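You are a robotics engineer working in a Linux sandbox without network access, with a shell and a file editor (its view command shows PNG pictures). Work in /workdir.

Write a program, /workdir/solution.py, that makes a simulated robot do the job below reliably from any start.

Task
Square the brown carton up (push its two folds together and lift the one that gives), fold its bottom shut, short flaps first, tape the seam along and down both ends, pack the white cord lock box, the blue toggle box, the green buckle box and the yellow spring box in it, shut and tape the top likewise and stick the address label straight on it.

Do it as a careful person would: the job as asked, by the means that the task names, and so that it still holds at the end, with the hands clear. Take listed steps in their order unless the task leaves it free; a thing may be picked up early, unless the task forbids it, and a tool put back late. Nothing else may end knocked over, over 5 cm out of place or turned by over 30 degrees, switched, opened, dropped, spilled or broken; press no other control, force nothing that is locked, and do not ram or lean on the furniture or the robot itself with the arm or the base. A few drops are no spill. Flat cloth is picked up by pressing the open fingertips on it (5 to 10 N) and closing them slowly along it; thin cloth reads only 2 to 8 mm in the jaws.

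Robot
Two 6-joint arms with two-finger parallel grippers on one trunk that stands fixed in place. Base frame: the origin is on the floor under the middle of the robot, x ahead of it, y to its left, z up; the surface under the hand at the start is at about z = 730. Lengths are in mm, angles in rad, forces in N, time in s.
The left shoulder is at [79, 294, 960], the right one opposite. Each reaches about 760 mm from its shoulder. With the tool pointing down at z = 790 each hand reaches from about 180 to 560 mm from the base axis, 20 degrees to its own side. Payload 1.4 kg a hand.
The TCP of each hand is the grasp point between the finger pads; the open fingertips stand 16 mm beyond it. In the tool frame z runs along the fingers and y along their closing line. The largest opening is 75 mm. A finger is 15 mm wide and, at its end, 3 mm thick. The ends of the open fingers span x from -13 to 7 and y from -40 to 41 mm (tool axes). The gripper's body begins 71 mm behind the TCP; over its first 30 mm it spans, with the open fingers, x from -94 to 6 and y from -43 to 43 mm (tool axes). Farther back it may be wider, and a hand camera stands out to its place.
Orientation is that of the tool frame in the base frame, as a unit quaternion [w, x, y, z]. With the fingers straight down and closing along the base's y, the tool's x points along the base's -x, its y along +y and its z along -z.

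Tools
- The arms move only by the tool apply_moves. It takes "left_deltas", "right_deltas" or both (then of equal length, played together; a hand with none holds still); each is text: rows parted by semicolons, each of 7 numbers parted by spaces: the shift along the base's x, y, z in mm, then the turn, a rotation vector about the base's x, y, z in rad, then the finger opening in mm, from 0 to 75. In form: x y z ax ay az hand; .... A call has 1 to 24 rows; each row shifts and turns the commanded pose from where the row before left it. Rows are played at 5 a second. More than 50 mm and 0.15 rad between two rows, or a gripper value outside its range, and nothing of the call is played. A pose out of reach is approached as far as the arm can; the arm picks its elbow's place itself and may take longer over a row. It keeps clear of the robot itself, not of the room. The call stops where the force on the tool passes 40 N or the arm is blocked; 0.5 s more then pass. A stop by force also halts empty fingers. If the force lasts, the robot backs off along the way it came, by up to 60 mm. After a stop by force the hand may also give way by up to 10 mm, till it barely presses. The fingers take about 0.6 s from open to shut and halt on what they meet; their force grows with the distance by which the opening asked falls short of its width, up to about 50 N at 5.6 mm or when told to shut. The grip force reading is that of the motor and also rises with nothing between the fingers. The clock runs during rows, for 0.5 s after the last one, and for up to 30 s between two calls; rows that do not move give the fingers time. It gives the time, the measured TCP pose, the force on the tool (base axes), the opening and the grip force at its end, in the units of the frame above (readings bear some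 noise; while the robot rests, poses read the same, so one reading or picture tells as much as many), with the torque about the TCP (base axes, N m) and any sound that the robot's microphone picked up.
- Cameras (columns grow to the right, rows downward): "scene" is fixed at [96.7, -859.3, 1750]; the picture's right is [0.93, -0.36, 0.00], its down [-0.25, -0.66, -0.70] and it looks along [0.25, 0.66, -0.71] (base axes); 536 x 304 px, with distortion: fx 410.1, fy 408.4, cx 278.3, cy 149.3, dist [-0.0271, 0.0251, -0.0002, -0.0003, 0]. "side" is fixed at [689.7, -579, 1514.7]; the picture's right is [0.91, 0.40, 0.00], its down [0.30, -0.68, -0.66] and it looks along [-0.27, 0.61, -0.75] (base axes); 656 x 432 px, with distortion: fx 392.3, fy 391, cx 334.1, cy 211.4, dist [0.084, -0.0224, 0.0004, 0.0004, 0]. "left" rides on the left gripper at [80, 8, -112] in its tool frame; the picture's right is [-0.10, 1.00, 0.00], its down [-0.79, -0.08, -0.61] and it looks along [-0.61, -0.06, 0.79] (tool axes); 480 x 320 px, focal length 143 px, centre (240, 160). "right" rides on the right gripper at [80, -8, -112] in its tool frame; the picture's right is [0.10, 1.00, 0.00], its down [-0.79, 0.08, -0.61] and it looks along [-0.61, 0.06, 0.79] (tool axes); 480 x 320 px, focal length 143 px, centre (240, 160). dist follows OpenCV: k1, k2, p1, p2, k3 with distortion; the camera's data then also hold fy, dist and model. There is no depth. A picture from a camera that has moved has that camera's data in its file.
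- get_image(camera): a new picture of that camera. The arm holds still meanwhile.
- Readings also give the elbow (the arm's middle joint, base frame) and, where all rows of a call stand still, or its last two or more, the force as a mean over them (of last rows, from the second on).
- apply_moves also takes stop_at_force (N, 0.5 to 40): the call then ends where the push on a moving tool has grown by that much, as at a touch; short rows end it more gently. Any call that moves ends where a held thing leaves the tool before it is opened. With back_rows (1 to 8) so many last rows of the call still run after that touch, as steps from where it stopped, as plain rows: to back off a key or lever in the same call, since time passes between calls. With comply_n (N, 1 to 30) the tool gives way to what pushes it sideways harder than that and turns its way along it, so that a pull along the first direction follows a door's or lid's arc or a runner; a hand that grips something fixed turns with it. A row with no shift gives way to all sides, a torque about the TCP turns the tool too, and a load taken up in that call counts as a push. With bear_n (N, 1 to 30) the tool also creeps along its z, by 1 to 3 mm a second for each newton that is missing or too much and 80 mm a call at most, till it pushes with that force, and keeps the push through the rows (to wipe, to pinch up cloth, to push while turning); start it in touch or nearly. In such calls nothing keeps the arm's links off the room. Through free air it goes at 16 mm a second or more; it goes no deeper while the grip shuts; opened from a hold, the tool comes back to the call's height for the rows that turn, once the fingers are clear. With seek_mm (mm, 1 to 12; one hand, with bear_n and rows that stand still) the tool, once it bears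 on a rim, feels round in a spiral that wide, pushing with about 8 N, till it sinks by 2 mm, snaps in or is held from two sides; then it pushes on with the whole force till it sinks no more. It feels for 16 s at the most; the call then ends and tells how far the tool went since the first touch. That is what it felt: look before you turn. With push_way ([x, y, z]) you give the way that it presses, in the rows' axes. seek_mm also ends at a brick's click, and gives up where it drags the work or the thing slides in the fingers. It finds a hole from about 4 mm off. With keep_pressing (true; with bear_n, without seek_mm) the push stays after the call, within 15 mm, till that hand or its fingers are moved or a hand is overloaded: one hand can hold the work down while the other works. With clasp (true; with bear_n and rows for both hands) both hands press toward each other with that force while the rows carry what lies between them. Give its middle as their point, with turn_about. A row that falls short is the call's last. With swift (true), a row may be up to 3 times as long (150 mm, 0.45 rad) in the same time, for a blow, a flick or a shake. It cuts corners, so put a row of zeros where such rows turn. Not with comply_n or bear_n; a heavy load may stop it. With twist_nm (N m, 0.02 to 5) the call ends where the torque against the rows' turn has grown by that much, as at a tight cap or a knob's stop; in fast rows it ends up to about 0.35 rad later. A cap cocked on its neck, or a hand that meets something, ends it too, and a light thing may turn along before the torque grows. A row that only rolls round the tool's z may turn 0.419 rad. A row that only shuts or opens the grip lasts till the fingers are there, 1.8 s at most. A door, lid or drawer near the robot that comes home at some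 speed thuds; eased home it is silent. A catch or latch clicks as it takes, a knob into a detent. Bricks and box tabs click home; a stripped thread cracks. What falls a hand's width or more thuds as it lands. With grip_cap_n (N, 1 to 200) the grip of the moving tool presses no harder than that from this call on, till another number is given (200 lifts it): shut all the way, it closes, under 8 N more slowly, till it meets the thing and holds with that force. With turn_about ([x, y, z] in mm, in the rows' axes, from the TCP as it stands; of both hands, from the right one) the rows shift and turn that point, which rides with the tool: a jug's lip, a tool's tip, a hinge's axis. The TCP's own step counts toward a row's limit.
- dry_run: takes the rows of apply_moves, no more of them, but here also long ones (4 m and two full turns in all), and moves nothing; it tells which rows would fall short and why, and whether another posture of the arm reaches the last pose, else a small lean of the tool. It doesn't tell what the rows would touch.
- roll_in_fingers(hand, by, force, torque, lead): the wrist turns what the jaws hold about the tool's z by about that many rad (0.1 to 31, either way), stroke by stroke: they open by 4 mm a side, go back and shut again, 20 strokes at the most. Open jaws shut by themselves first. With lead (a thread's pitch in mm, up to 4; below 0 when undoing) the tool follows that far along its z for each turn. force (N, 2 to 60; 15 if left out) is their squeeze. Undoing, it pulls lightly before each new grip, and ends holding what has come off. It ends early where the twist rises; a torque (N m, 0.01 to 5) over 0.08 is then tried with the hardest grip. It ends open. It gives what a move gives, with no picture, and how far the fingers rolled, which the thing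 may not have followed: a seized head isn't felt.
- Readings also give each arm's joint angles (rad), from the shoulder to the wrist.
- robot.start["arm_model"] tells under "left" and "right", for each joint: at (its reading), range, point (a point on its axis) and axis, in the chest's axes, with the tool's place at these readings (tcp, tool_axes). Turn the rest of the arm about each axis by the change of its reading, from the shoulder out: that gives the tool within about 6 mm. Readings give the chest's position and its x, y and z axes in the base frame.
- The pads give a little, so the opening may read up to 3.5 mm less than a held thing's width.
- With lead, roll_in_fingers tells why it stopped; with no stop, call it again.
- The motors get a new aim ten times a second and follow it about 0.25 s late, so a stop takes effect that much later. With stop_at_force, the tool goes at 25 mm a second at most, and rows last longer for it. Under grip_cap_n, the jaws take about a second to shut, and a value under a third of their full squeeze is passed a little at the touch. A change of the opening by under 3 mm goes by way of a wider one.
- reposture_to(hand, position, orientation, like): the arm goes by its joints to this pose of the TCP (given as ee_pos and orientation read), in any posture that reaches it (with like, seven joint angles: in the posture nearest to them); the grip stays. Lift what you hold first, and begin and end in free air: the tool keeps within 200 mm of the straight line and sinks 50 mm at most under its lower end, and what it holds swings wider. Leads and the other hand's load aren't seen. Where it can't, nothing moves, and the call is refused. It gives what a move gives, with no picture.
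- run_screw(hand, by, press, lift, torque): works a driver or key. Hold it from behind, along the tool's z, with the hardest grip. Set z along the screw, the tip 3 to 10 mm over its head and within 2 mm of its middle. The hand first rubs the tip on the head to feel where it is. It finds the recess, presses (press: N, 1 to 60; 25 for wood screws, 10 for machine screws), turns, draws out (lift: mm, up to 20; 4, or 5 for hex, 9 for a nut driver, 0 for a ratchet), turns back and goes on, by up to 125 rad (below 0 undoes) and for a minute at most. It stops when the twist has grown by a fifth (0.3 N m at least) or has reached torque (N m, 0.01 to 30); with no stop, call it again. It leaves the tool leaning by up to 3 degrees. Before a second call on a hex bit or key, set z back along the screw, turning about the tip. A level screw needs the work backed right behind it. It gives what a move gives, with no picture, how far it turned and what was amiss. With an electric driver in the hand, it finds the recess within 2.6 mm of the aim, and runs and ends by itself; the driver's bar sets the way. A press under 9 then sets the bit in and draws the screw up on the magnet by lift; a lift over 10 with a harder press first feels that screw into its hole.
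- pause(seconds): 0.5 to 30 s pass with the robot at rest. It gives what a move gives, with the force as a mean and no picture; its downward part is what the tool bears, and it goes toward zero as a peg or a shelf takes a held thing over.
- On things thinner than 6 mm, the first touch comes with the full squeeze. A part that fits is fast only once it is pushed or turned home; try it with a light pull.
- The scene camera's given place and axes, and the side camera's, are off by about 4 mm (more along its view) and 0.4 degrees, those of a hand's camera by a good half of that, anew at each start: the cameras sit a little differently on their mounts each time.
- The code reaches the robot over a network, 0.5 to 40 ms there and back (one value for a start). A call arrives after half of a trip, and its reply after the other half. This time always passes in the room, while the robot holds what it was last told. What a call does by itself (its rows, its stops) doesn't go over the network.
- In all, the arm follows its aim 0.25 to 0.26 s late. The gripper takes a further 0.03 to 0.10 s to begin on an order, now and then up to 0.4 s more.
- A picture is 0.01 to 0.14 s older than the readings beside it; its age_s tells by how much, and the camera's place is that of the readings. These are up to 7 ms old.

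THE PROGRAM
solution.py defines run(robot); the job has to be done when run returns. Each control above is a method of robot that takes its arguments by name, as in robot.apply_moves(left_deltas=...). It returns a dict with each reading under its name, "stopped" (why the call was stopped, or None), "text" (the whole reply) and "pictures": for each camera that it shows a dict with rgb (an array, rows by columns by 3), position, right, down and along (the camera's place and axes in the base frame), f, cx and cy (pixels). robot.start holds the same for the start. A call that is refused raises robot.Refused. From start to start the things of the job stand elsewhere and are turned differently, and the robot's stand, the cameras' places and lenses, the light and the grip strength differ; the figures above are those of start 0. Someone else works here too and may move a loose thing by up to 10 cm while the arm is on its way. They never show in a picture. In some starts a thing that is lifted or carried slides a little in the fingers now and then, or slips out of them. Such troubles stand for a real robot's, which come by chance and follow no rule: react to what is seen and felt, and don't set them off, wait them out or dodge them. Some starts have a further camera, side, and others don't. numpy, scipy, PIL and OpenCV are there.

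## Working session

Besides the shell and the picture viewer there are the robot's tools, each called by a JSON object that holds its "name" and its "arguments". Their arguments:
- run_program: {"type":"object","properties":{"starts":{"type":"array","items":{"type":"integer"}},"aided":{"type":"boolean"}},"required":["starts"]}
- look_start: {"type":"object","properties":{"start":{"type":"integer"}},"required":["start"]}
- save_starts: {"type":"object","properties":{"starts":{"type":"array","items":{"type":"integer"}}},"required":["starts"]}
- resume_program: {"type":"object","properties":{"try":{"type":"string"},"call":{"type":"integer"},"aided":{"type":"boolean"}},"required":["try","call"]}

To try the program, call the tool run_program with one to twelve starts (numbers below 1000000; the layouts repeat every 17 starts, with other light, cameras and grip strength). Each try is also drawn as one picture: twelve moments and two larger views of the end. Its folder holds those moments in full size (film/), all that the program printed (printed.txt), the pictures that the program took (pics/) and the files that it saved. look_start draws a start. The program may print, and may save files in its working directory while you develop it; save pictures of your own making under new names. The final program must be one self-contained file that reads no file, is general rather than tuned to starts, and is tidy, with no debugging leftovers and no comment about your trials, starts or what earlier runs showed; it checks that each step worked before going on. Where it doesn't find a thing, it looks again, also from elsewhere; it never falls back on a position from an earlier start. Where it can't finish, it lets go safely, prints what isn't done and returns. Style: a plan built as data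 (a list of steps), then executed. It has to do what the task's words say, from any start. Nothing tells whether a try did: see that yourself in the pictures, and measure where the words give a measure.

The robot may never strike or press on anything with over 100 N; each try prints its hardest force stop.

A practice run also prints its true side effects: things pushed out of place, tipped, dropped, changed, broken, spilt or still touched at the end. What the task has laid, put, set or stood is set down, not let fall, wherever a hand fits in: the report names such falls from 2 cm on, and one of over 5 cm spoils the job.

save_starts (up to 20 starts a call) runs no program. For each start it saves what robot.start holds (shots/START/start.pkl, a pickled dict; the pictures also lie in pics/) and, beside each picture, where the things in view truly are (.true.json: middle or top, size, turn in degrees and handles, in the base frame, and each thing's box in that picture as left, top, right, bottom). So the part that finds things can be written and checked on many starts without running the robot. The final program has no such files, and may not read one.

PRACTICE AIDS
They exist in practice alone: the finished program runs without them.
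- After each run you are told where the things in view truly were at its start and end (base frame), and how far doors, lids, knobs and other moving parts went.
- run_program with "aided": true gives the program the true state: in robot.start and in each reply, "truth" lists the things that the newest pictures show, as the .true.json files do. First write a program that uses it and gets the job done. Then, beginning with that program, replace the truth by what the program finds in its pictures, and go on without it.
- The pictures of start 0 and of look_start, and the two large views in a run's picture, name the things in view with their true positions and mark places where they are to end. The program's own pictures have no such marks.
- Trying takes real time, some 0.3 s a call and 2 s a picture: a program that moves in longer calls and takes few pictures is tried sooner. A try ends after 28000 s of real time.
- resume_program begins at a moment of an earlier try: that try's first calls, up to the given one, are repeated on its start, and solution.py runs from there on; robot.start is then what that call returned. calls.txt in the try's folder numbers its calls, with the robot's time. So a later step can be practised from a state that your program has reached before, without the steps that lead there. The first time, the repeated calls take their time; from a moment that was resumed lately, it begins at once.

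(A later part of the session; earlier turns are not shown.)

View /workdir/v/m.png

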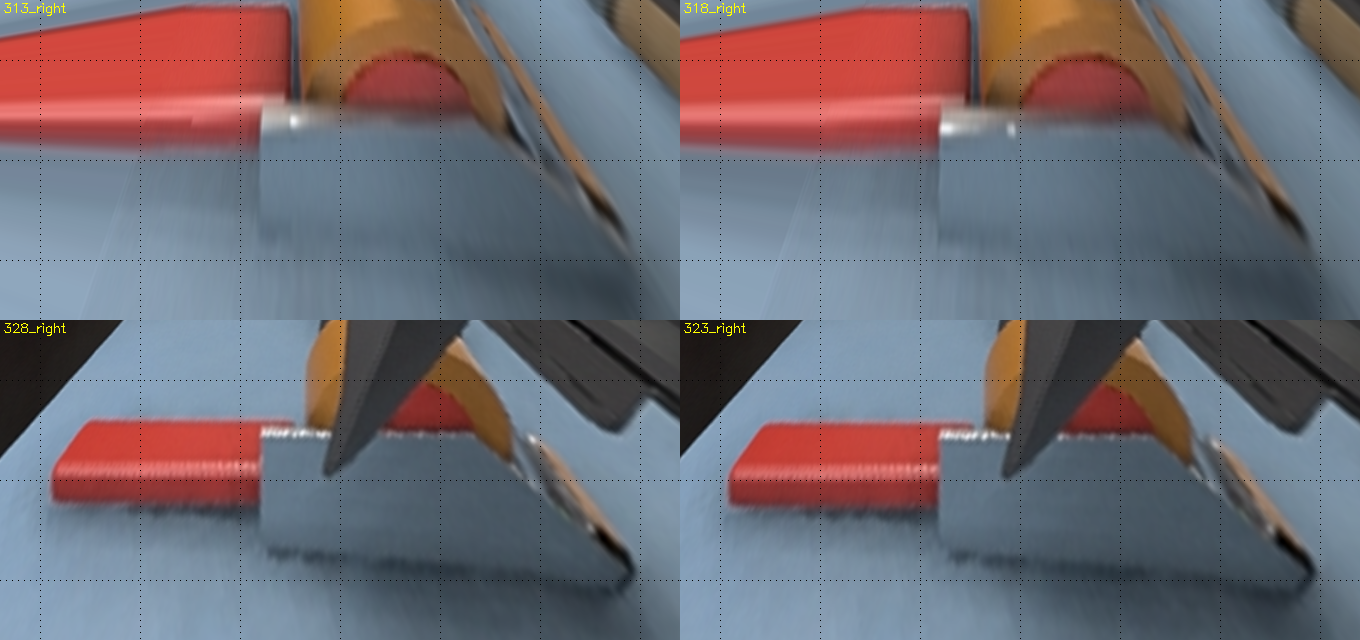

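```bash
cd /workdir && wc src/*.py && cat src/a_base.py src/b_arm.py src/c_things.py
```

```text
   219    897   6778 src/a_base.py
   157   1177   8438 src/b_arm.py
   277   1654  12786 src/c_things.py
   255   1420  12803 src/d_motion.py
   225   1507  12639 src/e_vision.py
   405   3042  23818 src/f_holds.py
   290   1683  15875 src/g_sight.py
   537   2850  27813 src/h_steps.py
    68    332   3192 src/i_plan.py
  2433  14562 124142 total
"""Erect, tape, pack, close and label a carton with two arms.

The job is the list PLAN at the end of this file. Every step looks at what it is
about to touch, picks hand poses that the arms can reach without hitting anything,
moves, and looks again to see that it worked.

Lengths are in mm, forces in N. Poses are 4 x 4 matrices in the base frame. Angles
are in degrees, except joint angles and rotation vectors, which are in radians.
"""
import collections
import contextlib
import copy
import functools
import itertools
import operator

import cv2
import numpy as np
from numpy.linalg import inv, norm
from scipy.sparse import csgraph
from scipy.spatial.transform import Rotation

X, Y, Z = np.eye(3)
HANDS = ("left", "right")
OTHER = {"left": "right", "right": "left"}
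SIGN = {"left": -1, "right": 1}


class Trouble(Exception):
    """Something did not go as it should."""


class NoRoom(Trouble):
    """There is no place for a thing or a hand."""


class NoWay(Trouble):
    """An arm cannot get to a pose."""


# ---------------------------------------------------------------------------
# Geometry
# ---------------------------------------------------------------------------

def vec(*values):
    return np.array(values, float)


def unit(v):
    return v / np.maximum(norm(v, axis=-1, keepdims=True), 1e-12)


def sin(angle):
    return np.sin(np.radians(angle))


def cos(angle):
    return np.cos(np.radians(angle))


def wrap(angle, period=360):
    return (angle + period / 2) % period - period / 2


def heading(angle):
    return vec(cos(angle), sin(angle), 0)


def azimuth(v):
    return np.degrees(np.arctan2(v[..., 1], v[..., 0]))


def shift(x=0, y=0, z=0):
    """Translation; the arguments may be arrays."""
    offset = np.stack(np.broadcast_arrays(x, y, z), -1)
    pose = np.zeros(offset.shape[:-1] + (4, 4)) + np.eye(4)
    pose[..., :3, 3] = offset
    return pose


def turn(axis, angle):
    """Rotation about "x", "y" or "z"; the angle may be an array."""
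    i, j = {"x": (1, 2), "y": (2, 0), "z": (0, 1)}[axis]
    pose = np.zeros(np.shape(angle) + (4, 4)) + np.eye(4)
    pose[..., i, i] = pose[..., j, j] = cos(angle)
    pose[..., j, i] = sin(angle)
    pose[..., i, j] = -pose[..., j, i]
    return pose


def spot(x, y, z, yaw):
    return shift(x, y, z) @ turn("z", yaw)


def twist(six):
    """Pose made of a shift and a rotation vector."""
    pose = shift(*six[:3])
    pose[:3, :3] = Rotation.from_rotvec(six[3:6]).as_matrix()
    return pose


def rotation_vector(matrix):
    return Rotation.from_matrix(matrix[..., :3, :3]).as_rotvec()


def origin(pose):
    return pose[..., :3, 3]


def yaw_of(pose):
    return azimuth(pose[..., :3, 0])


def carry(pose, points):
    """Points (..., n, 3) given in a frame, expressed outside it."""
    return points @ np.swapaxes(pose[..., :3, :3], -1, -2) + pose[..., None, :3, 3]


def point_of(pose, x=0, y=0, z=0):
    return pose[..., :3, :3] @ vec(x, y, z) + origin(pose)


def moved(pose, offset):
    return shift(*np.moveaxis(np.asarray(offset, float), -1, 0)) @ pose


def blend(a, b, share):
    """The pose that lies this share of the way from a to b."""
    step = inv(a) @ b
    return a @ twist(share * np.r_[origin(step), rotation_vector(step)])


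def apart(a, b):
    """Distance and angle between two poses."""
    step = inv(a) @ b
    return norm(origin(step)), np.degrees(norm(rotation_vector(step)))


def pointing(direction, lean, roll=0):
    """Tool orientation: fingers down, then swung by lean toward an azimuth."""
    return turn("z", direction) @ turn("y", 180 - np.asarray(lean)) @ turn("z", roll)


def combinations(*values):
    """All combinations of the given values, as one flat array for each."""
    return [grid.ravel().astype(float) for grid in np.meshgrid(*values, indexing="ij")]


def block(low, high, pose=np.eye(4)):
    """A cuboid between two corners, as (pose of its middle, half sizes)."""
    low, high = vec(*low), vec(*high)
    return pose @ shift(*(low + high) / 2), abs(high - low) / 2


def padded(blocks, margin):
    return [(pose, half + margin) for pose, half in blocks]


def disc(middle, radius, low, high):
    """An upright cylinder, made of cuboids."""
    long, wide = radius, radius * sin(7.5)
    return [block((-long, -wide, low), (long, wide, high), spot(*middle, a)) for a in range(0, 180, 15)]


def ring(half_x, half_y, z, count=5):
    """Points round a level rectangle."""
    x, y = combinations(*[np.linspace(-1, 1, count)] * 2)
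    return np.c_[half_x * x, half_y * y, z + 0 * x][np.maximum(abs(x), abs(y)) == 1]


@functools.lru_cache(None)
def cuboid_edges(half):
    pairs = []
    for k in np.flatnonzero(np.array(half) > 4):
        count = min(round(half[k] / 7), 24)
        points = np.roll(combinations((2 * np.arange(count) + 1) / count - 1, (-1, 1), (-1, 1)), k, 0).T * half
        pairs.append(np.stack([points, points + np.eye(3)[k]], 1))
    return np.concatenate(pairs)


def edge_points(blocks):
    """Points along the edges of cuboids, each paired with the point 1 mm farther along."""
    return np.concatenate([carry(pose, cuboid_edges(tuple(half))) for pose, half in blocks])


def free_length(eye, rays, blocks):
    """How far unit rays get before they meet one of the cuboids."""
    length = np.full(len(rays), np.inf)
    for pose, half in blocks:
        start, way = (eye - origin(pose)) @ pose[:3, :3], pose[:3, :3].T @ rays.T + 1e-9
        a, b = (half - start)[:, None] / way, (-half - start)[:, None] / way
        enter, leave = np.minimum(a, b).max(0), np.maximum(a, b).min(0)
        length = np.where((0 < enter) & (enter < leave), np.minimum(length, enter), length)
    return length


def block_distance(points, blocks):
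    """Signed distance from each point to the nearest of the cuboids."""
    flat = points.reshape(-1, 3).T.astype(np.float32)
    nearest = np.full(flat.shape[1], 1e3, np.float32)
    for pose, half in blocks:
        back = inv(pose).astype(np.float32)
        beyond = abs(back[:3, :3] @ flat + back[:3, 3:]) - half[:, None].astype(np.float32)
        outside = np.sqrt((np.maximum(beyond, 0) ** 2).sum(0))
        nearest = np.minimum(nearest, outside + np.minimum(beyond.max(0), 0))
    return nearest.reshape(points.shape[:-1])


def ball_distance(a, b):
    """Least gap between two sets of balls, each given as (..., n, [x, y, z, radius])."""
    p, q = a[..., :3], b[..., :3]
    squared = (p * p).sum(-1)[..., None] + (q * q).sum(-1)[..., None, :] \
        - 2 * p @ np.swapaxes(q, -1, -2)
    return (np.sqrt(abs(squared)) - a[..., 3:] - b[..., None, :, 3]).min((-1, -2))


def carry_balls(pose, balls):
    centres = carry(pose, balls[..., :3])
    return np.concatenate([centres, np.zeros_like(centres[..., :1]) + balls[..., 3:]], -1)


# ---------------------------------------------------------------------------
# The arms: kinematics, softness and bulk
# ---------------------------------------------------------------------------

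ARM_BASE = {"left": shift(60, 300, 960), "right": shift(60, -300, 960)}
LINKS = np.array([[0, 0, 0], [20, 0, 0], [0, 0, 264], [-60, 0, 245], [0, 0, 74], [0, 0, 0]], float)
JOINT_AXES = "zyyyxz"
WRIST_TO_TCP = vec(44, 0, 166.4)
JOINT_LOW = vec(-2.52, -1.48, 0.09, -1.48, 0.09, -2.0)
JOINT_HIGH = vec(2.96, 2.0, 2.99, 1.48, 3.05, 2.0)
STIFFNESS = vec(80, 80, 80, 10, 10, 10)                 # N m / rad, of the motors
FLEX = vec(0.6, 0.55, 0.65, 5.5, 9.9, 8.0) * 1e-3       # rad / N m, not in the readings
PLAY = vec(0, 0, 0, 1.5, 1.4, 1.3) * 1e-3               # rad, taken up under load
SWING_PLAY = 2.65e-3                                    # rad that the first joint trails
DRAG = vec(5, 10, 10, 8.5, 9, 8) * 1e-3                 # rad that friction holds back
SLACK, SLACK_PER_NEWTON = 22, 4.8                       # mm that the tool may trail its command
TIP = 16                                                # fingertips beyond the TCP
TIP_CORNERS = np.array([[x, y, TIP] for x in (-11, 5) for y in (-3, 3)], float)
SHUT_FINGERS = np.array([[x, side * np.interp(z, (-42, -15, TIP), (20, 8, 3)), z]
                         for z in range(TIP, -41, -4) for side in (-1, 1)
                         for x in (6, np.interp(z, (-40, 0, TIP), (-58, -18, -12)))])
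OPEN = 75

# The bulk of an arm as balls: x, y, z, radius.
LINK_BALLS = {
    1: [[0, 0, z, 42] for z in (0, 66, 132, 198, 264)],
    2: [[-35, 0, 15, 44]] + [[-60, 0, z, 37] for z in (50, 100, 150, 200)],
    3: [[0, 0, 0, 40], [0, 0, 38, 34], [0, 0, 74, 35], [-45, 0, 74, 35], [-72, 0, 74, 35]],
}
PALM_BALLS = ([[x, y, -80, 19] for x in (-76, -44, -10) for y in (-26, 26)]
              + [[-44, 0, -105, 32], [-44, 0, -135, 32], [-78, 0, -100, 18], [-8, 0, -72, 18]]
              + [[x, 0, -124, 9] for x in (0, 20, 40, 60)] + [[86, 0, -122, 22]])
FINGER_BALLS = ([[x, 17, -62, 17] for x in (-80, -56, -32, -7)]
                + [[x, 9, -40, 13] for x in (-52, -28, -4)]
                + [[x, 5, -20, 9] for x in (-30, -15, 0)]
                + [[x, 3, -3, 6] for x in (-15, 1)] + [[x, 1.5, 12, 4] for x in (-8, 2)])
BODY_BALLS = sum(map(len, LINK_BALLS.values())) + len(PALM_BALLS) + 2 * (len(FINGER_BALLS) - 4)

# Where the tool is to be, its opening, and the force that it is to exert at a point of its own.
Aim = collections.namedtuple("Aim", "pose gap force at", defaults=(0, np.zeros(3), vec(0, 0, TIP)))


def hand_balls(gap):
    """The balls of a hand in the tool frame; the fingertips come last."""
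    fingers = [[x, side * (y + gap / 2), z, r] for x, y, z, r in FINGER_BALLS for side in (-1, 1)]
    return np.array(PALM_BALLS + fingers, float)


class Arm:
    def __init__(self, hand):
        self.hand = hand
        self.signs = np.where([1, 0, 0, 0, 1, 1], SIGN[hand], 1)
        self.base = ARM_BASE[hand]          # where the arm truly stands
        self.offset = np.zeros(6)           # true joint angles less their readings
        self.mount = None                   # the camera in the tool frame
        self.reading = None
        self.command = None                 # the pose that the robot was last told
        self.sure = False                   # whether that pose is known exactly
        self.lead = np.zeros(6)             # how far the command runs ahead, against friction
        self.aim = Aim(None, OPEN)
        self.held = None                    # a Thing whose pose is in the tool frame

    def frames(self, q):
        """The frames of the six links and of the tool."""
        angles = np.degrees(q - vec(0, 0, 0, 0, np.pi / 2, 0)) * self.signs
        frames = [self.base]
        for k, axis in enumerate(JOINT_AXES):
            link = turn(axis, angles[..., k])
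            link[..., :3, 3] = LINKS[k]
            frames.append(frames[-1] @ link)
        return frames[1:] + [frames[-1] @ shift(*WRIST_TO_TCP)]

    def tool(self, q):
        return self.frames(q)[-1]

    def told(self, q):
        """The pose that the robot, with its own model, takes these joint angles for."""
        q = np.clip(q, JOINT_LOW + 0.005, JOINT_HIGH - 0.005)
        return ARM_BASE[self.hand] @ inv(self.base) @ self.tool(q)

    def solve(self, pose):
        """Joint angles for tool poses, and how far (rad) they are from any limit."""
        pose = inv(self.base) @ pose
        wrist = point_of(pose, *-WRIST_TO_TCP)
        swing = azimuth(wrist)
        local = turn("z", -swing) @ pose
        pitch = (np.arctan2(local[..., 0, 2], local[..., 2, 2]) + 0.5) % (2 * np.pi) - 0.5
        out = norm(wrist[..., :2], axis=-1) - LINKS[1, 0] - LINKS[4, 2] * np.sin(pitch)
        up = wrist[..., 2] - LINKS[4, 2] * np.cos(pitch)
        span, upper, fore = np.hypot(out, up), norm(LINKS[2]), norm(LINKS[3])
        bend = np.arccos(np.clip((span ** 2 - upper ** 2 - fore ** 2) / (2 * upper * fore), -1, 1))
        shoulder = np.arctan2(out, up) - np.arctan2(fore * np.sin(bend), upper + fore * np.cos(bend))
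        elbow = bend - np.arctan2(LINKS[3, 0], LINKS[3, 2])
        q = self.signs * np.stack([np.radians(swing), shoulder, elbow, pitch - shoulder - elbow,
                                   -np.arcsin(np.clip(local[..., 1, 2], -1, 1)),
                                   np.arctan2(local[..., 1, 0], local[..., 1, 1])], -1)
        q[..., 4] += np.pi / 2
        spare = np.minimum(q - self.offset - JOINT_LOW, JOINT_HIGH - q + self.offset).min(-1)
        return q, np.minimum(spare, (upper + fore - span - 6) / 200)

    def torques(self, frames, point, force, joints=6):
        """Torques (N m) that a force at a point of the arm puts on its first joints."""
        axes = np.stack([frames[k][..., :3, "xyz".index(a)] for k, a in enumerate(JOINT_AXES)], -2)
        levers = point[..., None, :] - np.stack([origin(frame) for frame in frames[:6]], -2)
        moments = np.cross(levers, force[..., None, :])
        return (axes * moments).sum(-1) * self.signs * (np.arange(6) < joints) / 1000

    def load(self, frames, aim):
        """Torques from the push and from what the hand holds."""
        torque = self.torques(frames, point_of(frames[6], *aim.at), -aim.force)
        if self.held:
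            middle = point_of(frames[6] @ self.held.pose, *self.held.middle)
            torque = torque + self.torques(frames, middle, -self.held.weight * Z)
        return torque

    def give(self, frames, load=0):
        """How far the joints give beyond their readings, under weight and load."""
        torque = (load + self.torques(frames, point_of(frames[6], -40, 0, -100), -9 * Z)
                  + self.torques(frames, origin(frames[3]), -10 * Z, 3)
                  + self.torques(frames, origin(frames[2]), -12 * Z, 2))
        return FLEX * torque + PLAY * np.tanh(torque / 0.03)

    def angles(self):
        """The true joint angles."""
        q = self.reading + self.offset
        frames = self.frames(q)
        q[0] -= SWING_PLAY * np.clip(2 * self.lead[0] / DRAG[0], -1, 1)
        return q + self.give(frames, self.load(frames, self.aim))

    def pose(self):
        return self.tool(self.angles())

    def hardest(self, poses, way, at=TIP * Z):
        """The hardest push in a direction at which the robot does not yet report a blocked arm."""
        q = self.solve(poses)[0]
        frames = self.frames(q)
        yielded = self.tool(q + self.torques(frames, point_of(frames[6], *at), way) / STIFFNESS)
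        return SLACK / np.maximum(norm(origin(yielded - frames[6]), axis=-1) - SLACK_PER_NEWTON, 0.5)

    def settings(self, aim):
        """For an aim: what the joints will read, and what they must be told."""
        q = self.solve(aim.pose)[0]
        frames = self.frames(q)
        load = self.load(frames, aim)
        reading = q - self.offset - self.give(frames, load)
        return reading, reading - load / STIFFNESS

    def balls(self, q, gap, held=None):
        """The bulk of the arm, the hand and what it holds, in this order."""
        frames = self.frames(q)
        parts = [carry_balls(frames[k], np.array(balls, float)) for k, balls in LINK_BALLS.items()]
        parts.append(carry_balls(frames[6], hand_balls(gap)))
        if held:
            parts.append(carry_balls(frames[6] @ held.pose, held.balls))
        return np.concatenate(parts, -2)


# ---------------------------------------------------------------------------
# The things of the job, as the program knows them
# ---------------------------------------------------------------------------

TABLE = 730
TABLE_HALF, TABLE_EDGE = (355, 528), 25
ROBOT_BODY = [block((-80, -425, 820), (182, 425, 893)), block((-68, -33, 893), (-2, 33, 1700)),
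              block((-25, -75, 0), (125, 75, 820))]

CARD = 3.5
HALF_LENGTH, HALF_WIDTH = 110, 75           # inside the carton
LONG_HINGE, SHORT_HINGE = 45.5, 42          # creases, from the carton's middle
FLAP = 76
END, TOP = HALF_LENGTH + CARD, LONG_HINGE + CARD / 2
SHORT_SIDES, LONG_SIDES = (0, 2), (1, 3)    # side k of the carton faces 90 k degrees

BOX_HALF = vec(47.5, 25, 18)
BOXES = ("white cord lock box", "blue toggle box", "green buckle box", "yellow spring box")

ROLLER, ROLLER_RADIUS = vec(141, -51, 0), 12.5
ROLL, ROLL_RADIUS = vec(36, 8, 0), 54
HANDLE_END = vec(-128, -18, -9)
LABEL_HALF, FEEDER_HEIGHT = vec(57, 38, 0.3), 75

# Colours as logarithms of red / green, blue / green and of the brightness against the table's.
PALETTE = {"table": (-0.18, 0.14, -0.1), "card": (0.18, -0.3, -0.2), "tape": (0.34, -0.62, -0.15),
           "red": (0.85, -0.1, -0.7), "yellow": (0.08, -0.62, 0.2), "green": (-0.32, -0.24, 0),
           "blue": (-0.34, 0.27, 0), "white": (0, -0.02, 0.5), "grey": (0.01, -0.04, -0.1),
           "dark": (-0.04, 0.04, -0.65), "floor": (0.35, -0.04, -0.4)}
CARTON_COLOURS = ("card", "tape")
NOT_TABLE = tuple(colour for colour in PALETTE if colour not in ("table", "blue"))


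class Thing:
    """A rigid thing, described in its own frame.

    shape: cuboids to keep clear of. balls: its bulk when carried. patches: (colours, cuboids)
    whose outlines show in a picture. marks: (colours, points) by which it is searched for.
    """

    def __init__(self, pose, shape, balls=(), weight=0, middle=(0, 0, 0), patches=(), marks=()):
        self.pose, self.shape, self.patches, self.own_marks = pose, shape, patches, marks
        self.balls, self.weight, self.middle = np.array(balls, float), weight, vec(*middle)

    def looks(self):
        return [(colours, [(self.pose @ pose, half) for pose, half in blocks])
                for colours, blocks in self.patches]

    def marks(self):
        return [(colours, carry(self.pose, points)) for colours, points in self.own_marks]

    def spread(self):
        """How far each of the values of varied may go, for a thing that rests on the table."""
        upright = abs(self.pose[2, :3]).round()
        return np.r_[40 * (1 - upright), 0.3 * upright]

    def varied(self, values):
        return self.at(self.pose @ twist(values))

    def variants(self):
        """Other states in which the thing may be found."""
        return []

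    def tidied(self):
        """The same thing, described in the usual one of the ways that its symmetry allows."""
        return self

    def blocks(self):
        return [(self.pose @ pose, half) for pose, half in self.shape]

    def points(self, spacing=30):
        """Points spread through the thing."""
        grids = [combinations(*(np.linspace(-h, h, int(2 * h / spacing) + 2) for h in half))
                 for _, half in self.blocks()]
        return np.vstack([carry(pose, np.transpose(grid)) for (pose, _), grid in zip(self.blocks(), grids)])

    def feet(self):
        """The points that have to be over the table."""
        points = self.points()
        return points[points[:, 2] < points[:, 2].min() + 15]

    def at(self, pose, **changes):
        """A copy that stands elsewhere."""
        twin = copy.copy(self)
        vars(twin).update(changes, pose=pose)
        return twin


class Carton(Thing):
    """x runs along the seam and z along the creases between the walls.

    skew is 0 when it is square and -90 when it lies flat. flaps[0] are the four
    flaps at the +z end and flaps[1] the others, each 0 when straight and 90 when shut.
    ends names these two ends, and taped tells down which walls their tape runs.
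    """

    def __init__(self, pose, skew):
        super().__init__(pose, [], weight=1)
        self.skew, self.flaps, self.ends = skew, np.zeros((2, 4)), ("top", "bottom")
        self.taped = np.zeros((2, 4), bool)

    def wall(self, side):
        """Frame in the middle of a wall, x pointing outward."""
        facing, lean = self.pose @ turn("z", 180 * (side // 2)), turn("z", -self.skew)
        if side in SHORT_SIDES:
            return facing @ shift(HALF_LENGTH) @ lean @ shift(CARD / 2)
        return facing @ shift(*point_of(lean, y=HALF_WIDTH)) @ turn("z", 90) @ shift(CARD / 2)

    def flap(self, side, angle, end=0):
        """Frame in the middle of a flap's crease: z along the flap, x out of its outer face."""
        height = SHORT_HINGE if side in SHORT_SIDES else LONG_HINGE
        return self.wall(side) @ turn("x", 180 * end) @ shift(z=height) @ turn("y", -angle)

    def blocks(self):
        plates = []
        for side in range(4):
            short = side in SHORT_SIDES
            wide, high = (HALF_WIDTH, SHORT_HINGE) if short else (HALF_LENGTH, LONG_HINGE)
            plates.append((self.wall(side), vec(CARD / 2, wide, high)))
            for end in np.flatnonzero(~np.isnan(self.flaps[:, side])):
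                plates.append((self.flap(side, self.flaps[end, side], end) @ shift(z=FLAP / 2),
                               vec(CARD / 2, wide - (3.5 if short else 2), FLAP / 2)))
        return plates

    def looks(self):
        return [(CARTON_COLOURS, self.blocks())]

    def marks(self):
        corners = np.transpose(combinations((0,), (-0.9, 0.9), (-0.8, 0.8)))
        return [(CARTON_COLOURS, np.vstack([carry(pose, corners * half) for pose, half in self.blocks()]))]

    def lies(self):
        return abs(self.pose[2, 2]) < 0.5

    def feet(self):
        feet = super().feet()
        if self.lies():
            return np.vstack([(feet + feet.mean(0)) / 2, point_of(self.wall(3), y=HALF_LENGTH + 10)])
        return 0.8 * feet + 0.2 * feet.mean(0)

    def upper_end(self):
        return None if self.lies() else self.ends[0]

    def spread(self):
        skew, flap = (0, 0) if self.skew < -87 else (15, 3) if self.lies() else (3, 10)
        return np.r_[super().spread(), skew, flap * (self.flaps[0] < 85)]

    def varied(self, values):
        twin = self.at(self.pose @ twist(values)).folded(dict(enumerate(self.flaps[0] + values[7:])))
        skew = self.skew + values[6]
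        return twin.opened(skew + 90) if self.lies() else twin.at(twin.pose, skew=skew)

    def variants(self):
        tipped = [rested(self.at(self.pose @ turn("x", tumble))).tidied() for tumble in (-90, 90) if self.skew > -30]
        if self.lies():
            return tipped + [self.opened(angle) for angle in (2, 22, 45, 70, 90, 110) if self.flaps.max() < 40]
        return tipped + [self.folded({side: angle}) for side in range(4) for angle in (0, 26, 53, 90)
                         if abs(angle - self.flaps[0, side]) > 15 and not self.taped[0].any()]

    def folded(self, changes):
        """A copy with some of the upper flaps at other angles, or left out (nan)."""
        flaps = self.flaps.copy()
        for side, angle in changes.items():
            flaps[0, side] = angle
        return self.at(self.pose, flaps=flaps)

    def folding(self, side):
        """The carton with all the space that a flap sweeps as it is shut, and a little more."""
        own = self.at(np.eye(4))
        swept = [block((-10, -HALF_LENGTH - 4, 0), (10, HALF_LENGTH + 4, FLAP + 6), own.flap(side, angle))
                 for angle in (20, 40, 60, 80)]
        return Thing(self.pose, own.blocks() + swept)

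    def shut(self):
        return self.folded(dict.fromkeys(range(4), 90))

    def opened(self, angle):
        """A copy, lying on wall 3 as this one does, with the short walls raised to an angle."""
        twin = self.at(self.pose, skew=angle - 90)
        return twin.at(self.wall(3) @ inv(twin.wall(3)) @ twin.pose)

    def tidied(self):
        """The same carton, described so that z does not point down nor x to the right."""
        if self.pose[2, 2] < -0.5:
            flipped = np.ix_((1, 0), (0, 3, 2, 1))
            return self.at(self.pose @ turn("x", 180), skew=-self.skew, ends=self.ends[::-1],
                           flaps=self.flaps[flipped], taped=self.taped[flipped]).tidied()
        if self.pose[2, 2] > 0.5 and self.pose[1, 0] < 0:
            return self.at(self.pose @ turn("z", 180), flaps=np.roll(self.flaps, 2, 1), taped=np.roll(self.taped, 2, 1))
        return self


def rested(thing, above=0):
    """The thing lowered or raised till it stands on the table."""
    lowest = min(origin(pose)[2] - abs(pose[2, :3]) @ half for pose, half in thing.blocks())
    return thing.at(moved(thing.pose, (TABLE + above - lowest) * Z))


def fallen(thing):
    """The thing as it would lie on the table under where it is."""
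    return rested(thing.at(spot(*origin(thing.pose), yaw_of(thing.pose))))


def make_flat_carton():
    return rested(Carton(turn("x", 90), 0).opened(2))


def make_box(colour):
    shape, sticker = [block(-BOX_HALF, BOX_HALF)], [block((-39, -18, 17.5), (39, 18, 18))]
    patches = [((colour, "white", "grey"), shape)]
    marks = [((colour,), ring(43, 21, 18)), ((colour, "white"), ring(28, 10, 18))]
    if colour == "white":
        marks.append((("table",), ring(70, 48, 18)))
    else:
        patches.append((("white",), sticker))
        marks.append(((colour,), np.transpose(combinations((-47, 47), (-16, 0, 16), (0, 18)))))
    balls = [[x, y, 0, 19] for x in (-32, -11, 11, 32) for y in (-9, 9)]
    return rested(Thing(np.eye(4), shape, balls, 1, patches=patches, marks=marks))


def make_gun():
    """x runs from the handle to the head, z is up when it lies on the table."""
    handle = block((-154, -28, -15), (-26, -9, 15))
    shape = [block((-155, -29, -17), (-20, -5, 17)), block((-20, -48, -29), (92, 64, 29)),
             block((80, -65, -29), (155, -15, 29))]
    balls = ([[x, -17, 0, 19] for x in (-140, -115, -90, -65, -40)]
             + [[*(ROLL + 28 * heading(a)), 33] for a in range(0, 360, 60)]
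             + [[x, y, z, 16] for x, y in ((100, -35), (122, -36), (140, -50)) for z in (-14, 14)])
    red = ("red", "floor")
    tape = (disc(ROLL, ROLL_RADIUS, -24, 24) + disc(ROLLER, ROLLER_RADIUS, -24, 24)[::2]
            + [block((0, -0.5, -24), (100, 0.5, 24), spot(84, 32.7, 0, -62.8))])
    patches = [(red, [handle]), (CARTON_COLOURS, tape), (red, disc(ROLL, 38.2, 23, 24))]
    circle = np.array([heading(a) for a in range(0, 360, 30)])
    marks = [(red, ring(50, 0, 18) + vec(-93, -18, 0)), (red, ROLL + 25 * circle + 18 * Z),
             (CARTON_COLOURS, ROLL + 46 * circle + 18 * Z)]
    return rested(Thing(np.eye(4), shape, balls, 4.5, (22, 0, 0), patches, marks))


def make_label():
    """The label as it lies on the feeder, from which it sticks out toward -x."""
    shape = [block(-LABEL_HALF, LABEL_HALF)]
    balls = [[x, y, 0, 8] for x in (-50, -25, 0, 25, 50) for y in (-32, 0, 32)]
    rim = ring(72, 49, 0, 7)
    return Thing(shift(z=TABLE + FEEDER_HEIGHT), shape, balls, patches=[(("white",), shape)],
                 marks=[(("white",), ring(50, 31, 0)), (("dark",), rim[rim[:, 0] > -10])])


def make_feeder(label_pose):
    return Thing(label_pose, [block((-32, -58, -FEEDER_HEIGHT), (84, 58, -1))])


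def make_stand():
    """The instruction card; the frame is on the table under the middle of its lower edge."""
    card = [block((0, -210, 0), (2, 210, 304), turn("y", 30))]
    face, around = carry(turn("y", 30), np.transpose(combinations((0,), range(-195, 196, 65), (20, 70, 150)))), \
        ring(30, 235, 0, 7)
    return Thing(shift(z=TABLE), [block((0, -212, 0), (195, 212, 6)), block((-4, -212, 0), (20, 212, 312), turn("y", 30))],
                 patches=[(("white", "grey"), card)],
                 marks=[(("white", "grey", "card", "tape"), face), (("table",), around[around[:, 0] < 30])])


def make_table():
    """The frame is in the middle of the top, x pointing to its far edge."""
    x, y = TABLE_HALF
    return Thing(shift(z=TABLE), [block((-x, -y, -40), (x, y, 0))],
                 patches=[(("table", "blue"), [block((-x, -y, -TABLE_EDGE), (x, y, 0))])],
                 marks=[(("table",), ring(x - 35, y - 35, 0, 12)), (NOT_TABLE, ring(x + 35, y + 35, 0, 12))])


def make_room(table_pose):
    """The walls behind and left of the table, and the sideboard on its right."""
    x, y = TABLE_HALF
    return Thing(table_pose, [block((-1000, y + 20, -700), (x, y + 300, 900)),
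                              block((x, -y, -700), (x + 300, y, 900)),
                              block((200 - x, -y - 400, -700), (x, -y - 30, 320))])
```

```bash
cd /workdir && cat src/d_motion.py
```

```text
# ---------------------------------------------------------------------------
# Moving the arms
# ---------------------------------------------------------------------------

FAST, STEADY, SLOW = 38, 16, 8              # mm a row
ROOM = 22                                   # clearance on the way
LEVERS = vec(400, 400, 350, 260, 220, 160)  # mm a radian, to weigh the joints


class Mover:
    """The robot together with what it knows of the things around it."""

    def __init__(self, robot):
        self.robot, self.things = robot, {}
        self.arms = {hand: Arm(hand) for hand in HANDS}
        self.ignored = ()                   # things that planning takes as cleared away
        self.unknown = []                   # cuboids in which things may stand that are not yet found
        self.whim = 0                       # how far choices of poses may stray from the best
        self.random = np.random.default_rng(0)
        self.note(robot.start)
        for hand in HANDS:
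            self.restart(hand)

    def note(self, reply):
        self.reply = {key: value for key, value in reply.items() if key != "pictures"}
        for hand, arm in self.arms.items():
            arm.reading = np.delete(np.array(reply[hand + "_joint angles"], float), 2)

    def opening(self, hand):
        return float(self.reply[hand + "_finger_gap"])

    def read_pose(self, hand):
        pose = shift(*self.reply[hand + "_ee_pos"])
        pose[:3, :3] = Rotation.from_quat(np.roll(self.reply[hand + "_orientation"], -1)).as_matrix()
        return pose

    def restart(self, hand):
        """Go on from where the arm has come to rest."""
        arm = self.arms[hand]
        arm.command, arm.sure, arm.lead = self.read_pose(hand), False, np.zeros(6)
        arm.aim = Aim(None, arm.aim.gap)
        arm.aim = Aim(arm.pose(), arm.aim.gap)

    def anchor(self, hand):
        """Make the robot's commanded pose equal to the one kept here."""
        arm = self.arms[hand]
        quaternion = np.roll(Rotation.from_matrix(arm.command[:3, :3]).as_quat(), 1)
        try:
            self.note(self.robot.reposture_to(hand=hand, position=origin(arm.command).tolist(),
                                              orientation=quaternion.tolist(),
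                                              like=list(self.reply[hand + "_joint angles"])))
            arm.sure = not self.reply["stopped"]
        except self.robot.Refused:
            arm.sure = False

    def wait(self, seconds):
        self.note(self.robot.pause(seconds=seconds))

    def send(self, commands):
        """Play lists of (commanded pose, opening), one list for each hand that moves."""
        rows = {hand: [] for hand in commands}
        for step in zip(*commands.values()):
            changes = {}
            for hand, (pose, gap) in zip(commands, step):
                before, self.arms[hand].command = self.arms[hand].command, pose
                changes[hand] = np.r_[origin(pose) - origin(before),
                                      rotation_vector(pose @ inv(before)), gap]
            parts = int(max(max(norm(c[:3]) / 49, norm(c[3:6]) / 0.148) for c in changes.values())) + 1
            for hand, c in changes.items():
                rows[hand] += [" ".join(f"{v:.6f}" for v in (*c[:6] / parts, c[6]))] * parts
        for first in range(0, max(map(len, rows.values())), 24):
            self.note(self.robot.apply_moves(
                **{hand + "_deltas": "; ".join(rows[hand][first:first + 24]) for hand in rows}))
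            if self.reply["stopped"] or "out of reach" in self.reply["text"]:
                for hand in rows:
                    self.restart(hand)
                raise Trouble(f"the arm stopped ({self.reply['stopped'] or 'out of reach'})")

    def move(self, paths, speed=STEADY, dwell=0):
        """Move the hands in step along straight lines through their lists of aims."""
        commands = {hand: [] for hand in paths}
        for k in range(max(map(len, paths.values()))):
            goals = {hand: self.bearable(hand, aims[min(k, len(aims) - 1)]) for hand, aims in paths.items()}
            rows = max(self.rows_needed(hand, goal, speed) for hand, goal in goals.items())
            for hand, goal in goals.items():
                arm = self.arms[hand]
                start, before = arm.aim, arm.settings(arm.aim)[0]
                at = goal.at if goal.force.any() else start.at
                for share in np.arange(1, rows + 1) / rows:
                    force = start.force + share * (goal.force - start.force)
                    reading, told = arm.settings(Aim(blend(start.pose, goal.pose, share), 0, force, at))
                    arm.lead = np.clip(arm.lead + 2 * (reading - before), -DRAG, DRAG)
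                    before = reading
                    commands[hand].append((arm.told(told + arm.lead), goal.gap))
                arm.aim = goal
        self.send({hand: rows + rows[-1:] * dwell for hand, rows in commands.items()})

    def bearable(self, hand, aim):
        """The aim, with no harder a push than the empty hand can give."""
        arm, way = self.arms[hand], unit(aim.force)
        most = np.inf if arm.held else arm.hardest(aim.pose, way, aim.at)
        return aim._replace(force=way * min(norm(aim.force), most))

    def rows_needed(self, hand, goal, speed):
        start = self.arms[hand].aim
        distance, angle = apart(start.pose, goal.pose)
        return int(max(distance / speed, angle / (2 + speed / 7), norm(goal.force - start.force) / 2.5)) + 1

    def lag(self, hand):
        """From the working point of a hand to where it is meant to be."""
        arm = self.arms[hand]
        return point_of(arm.aim.pose, *arm.aim.at) - point_of(arm.pose(), *arm.aim.at)

    def settle(self, hand, tolerance=1.0):
        """Trim away what friction has left of the way to the aim. Only in free air."""
        arm = self.arms[hand]
        wanted, told = arm.settings(arm.aim)
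        for _ in range(3):
            if norm(self.lag(hand)) < tolerance:
                return
            miss = wanted - arm.reading
            back = (miss * arm.lead < 0) & (abs(miss) * LEVERS > tolerance / 2)
            arm.lead = np.where(back, 0.7 * DRAG * np.sign(miss), arm.lead + miss)
            self.send({hand: [(arm.told(told + arm.lead), arm.aim.gap)] * 2})

    def steer(self, hand, aims, trim=np.zeros(3)):
        """Move a hand that bears on a surface, and keep it on its course. Gives the last trim."""
        for aim in aims:
            self.move({hand: [aim._replace(pose=moved(aim.pose, trim))]}, 6, dwell=1)
            miss, normal = self.lag(hand) - trim, unit(aim.force)
            if norm(miss) > 25:
                raise Trouble(f"the {hand} hand has left its course")
            trim = trim + 0.7 * (miss - normal * (miss @ normal))
            self.peek("steer")
        return trim

    def grip(self, hand, gap):
        self.move({hand: [self.arms[hand].aim._replace(gap=gap)]}, dwell=4)

    def nudge(self, offsets, speed=STEADY):
        """Shift the hands, leaving off any push."""
        self.move({hand: [Aim(moved(self.arms[hand].aim.pose, offset), self.arms[hand].aim.gap)]
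                   for hand, offset in offsets.items()}, speed)

    # -- Keeping clear -------------------------------------------------------

    def obstacles(self, skip=()):
        return ROBOT_BODY + self.unknown + [b for name, thing in self.things.items()
                                            if name not in skip + self.ignored for b in thing.blocks()]

    def standing_balls(self, hand):
        arm = self.arms[hand]
        return arm.balls(arm.angles(), self.opening(hand), arm.held)

    def route(self, hand, start, goal, gap):
        """Joint angles from start to goal that keep clear of everything (a lazy road map)."""
        arm, blocks, other = self.arms[hand], self.obstacles(), self.standing_balls(OTHER[hand])

        def room(q):
            balls = arm.balls(q, gap, arm.held)
            to_other = norm(balls[..., None, :3] - other[:, :3], axis=-1) - other[:, 3]
            return balls[..., :3], np.minimum(block_distance(balls[..., :3], blocks),
                                              to_other.min(-1)) - balls[..., 3]

        ends = [room(start), room(goal)]

        def free(q):
            centres, clearance = room(q)
            need = ROOM
            for end_centres, end_clearance in ends:
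                need = np.minimum(need, end_clearance - 2 + 0.12 * norm(centres - end_centres, axis=-1))
            return (clearance >= need).all(-1) & (abs(arm.solve(arm.tool(q))[0] - q) < 0.01).all(-1)

        def line(a, b):
            return np.linspace(a, b, int(norm((b - a) * LEVERS) / 15) + 2)

        if free(line(start, goal)).all():
            return [start, goal]
        for count in (120, 400):
            nodes = self.stepping_stones(hand, start, goal, count)
            nodes = np.vstack([start, goal, nodes[free(nodes)]])
            cost = norm((nodes[:, None] - nodes) * LEVERS, axis=-1)
            cost = cost * (1 + cost / 1000) + 30
            proven = set()
            for _ in range(2 * count):
                before = csgraph.dijkstra(cost, indices=1, return_predecessors=True)[1]
                if before[0] < 0:
                    break
                path = [0]
                while path[-1] != 1:
                    path.append(before[path[-1]])
                for a, b in zip(path, path[1:]):
                    if (a, b) in proven or free(line(nodes[a], nodes[b])).all():
                        proven.add((a, b))
                    else:
                        cost[a, b] = cost[b, a] = 0
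                if proven.issuperset(zip(path, path[1:])):
                    return list(nodes[path])
        raise NoWay(f"no free way for the {hand} arm")

    def stepping_stones(self, hand, start, goal, count):
        """Postures near the two ends and above the way between them."""
        arm = self.arms[hand]
        share = np.clip(self.random.uniform(-0.5, 1.5, (count, 1)), 0, 1)
        size = self.random.uniform(0.1, 1, (count, 1))
        q = start + share * (goal - start) + 0.35 * size ** 2 * self.random.normal(size=(count, 6))
        poses = arm.tool(q) @ shift(z=-self.random.uniform(0, 80, count) * size[:, 0])
        offsets = size * (self.random.normal(size=(count, 3)) * 90 * size + 200 * Z)
        q, spare = arm.solve(moved(poses, offsets))
        return np.clip(q, JOINT_LOW + 0.1, JOINT_HIGH - 0.1)[(spare > -0.6) & (q[:, 2] > 0.7)]

    def travel(self, hand, pose, gap=None):
        """Bring a hand to a pose in free air, round whatever is in the way."""
        arm = self.arms[hand]
        gap = arm.aim.gap if gap is None else gap
        goal, spare = arm.solve(pose)
        if spare < 0:
            raise NoWay(f"the {hand} arm does not reach")
        narrow = min(gap, arm.aim.gap)
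        corners = self.route(hand, arm.solve(arm.aim.pose)[0], goal, self.opening(hand) if arm.held else narrow)
        stride = 22 if arm.held else 34
        path = [corners[0]] * 2 * (narrow < arm.aim.gap)
        for a, b in zip(corners, corners[1:]):
            path += list(np.linspace(a, b, int(norm((b - a) * LEVERS) / stride) + 2)[1:])
        self.move({hand: [Aim(p, narrow) for p in arm.tool(np.array(path))] + [Aim(pose, gap)]}, 50,
                  dwell=2 * (narrow < gap))
        if not arm.sure:
            self.anchor(hand)

    def merit(self, hand, poses, gap, near=(), skip=(), held=None, beside=None, margin=0):
        """How well tool poses (candidates, moments) can be taken up, in mm of room to spare.

        near: for each moment, the things that the fingertips work on; the rest of the hand
        only has to miss those, by the margin. beside: balls of the other arm. Above 0 a candidate will do.
        """
        arm = self.arms[hand]
        q, spare = arm.solve(poses)
        score = np.minimum(120 * (spare.min(-1) - 0.04), 30)
        fit = (score > 0) & (abs(np.diff(q, axis=1)) < 2).all((1, 2))
        score[~fit] -= 100
        if not fit.any():
            return score
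        balls = arm.balls(q[fit], gap, held)[..., 1:, :]
        room = (block_distance(balls[..., :3], self.obstacles(skip)) - balls[..., 3]).min((1, 2)) - 4
        if beside is not None:
            room = np.minimum(room, ball_distance(balls, beside).min(-1) - 2)
        body = balls[..., :BODY_BALLS - 1, :]
        for k, things in enumerate(near):
            blocks = [b for thing in things for b in thing.blocks()]
            gaps = block_distance(body[:, k, :, :3], blocks) - body[:, k, :, 3]
            room = np.minimum(room, np.interp(gaps.min(-1) - margin, (-12, -2, 6), (-80, 19, 30)))
        score[fit] = np.minimum(score[fit], room)
        return score
```

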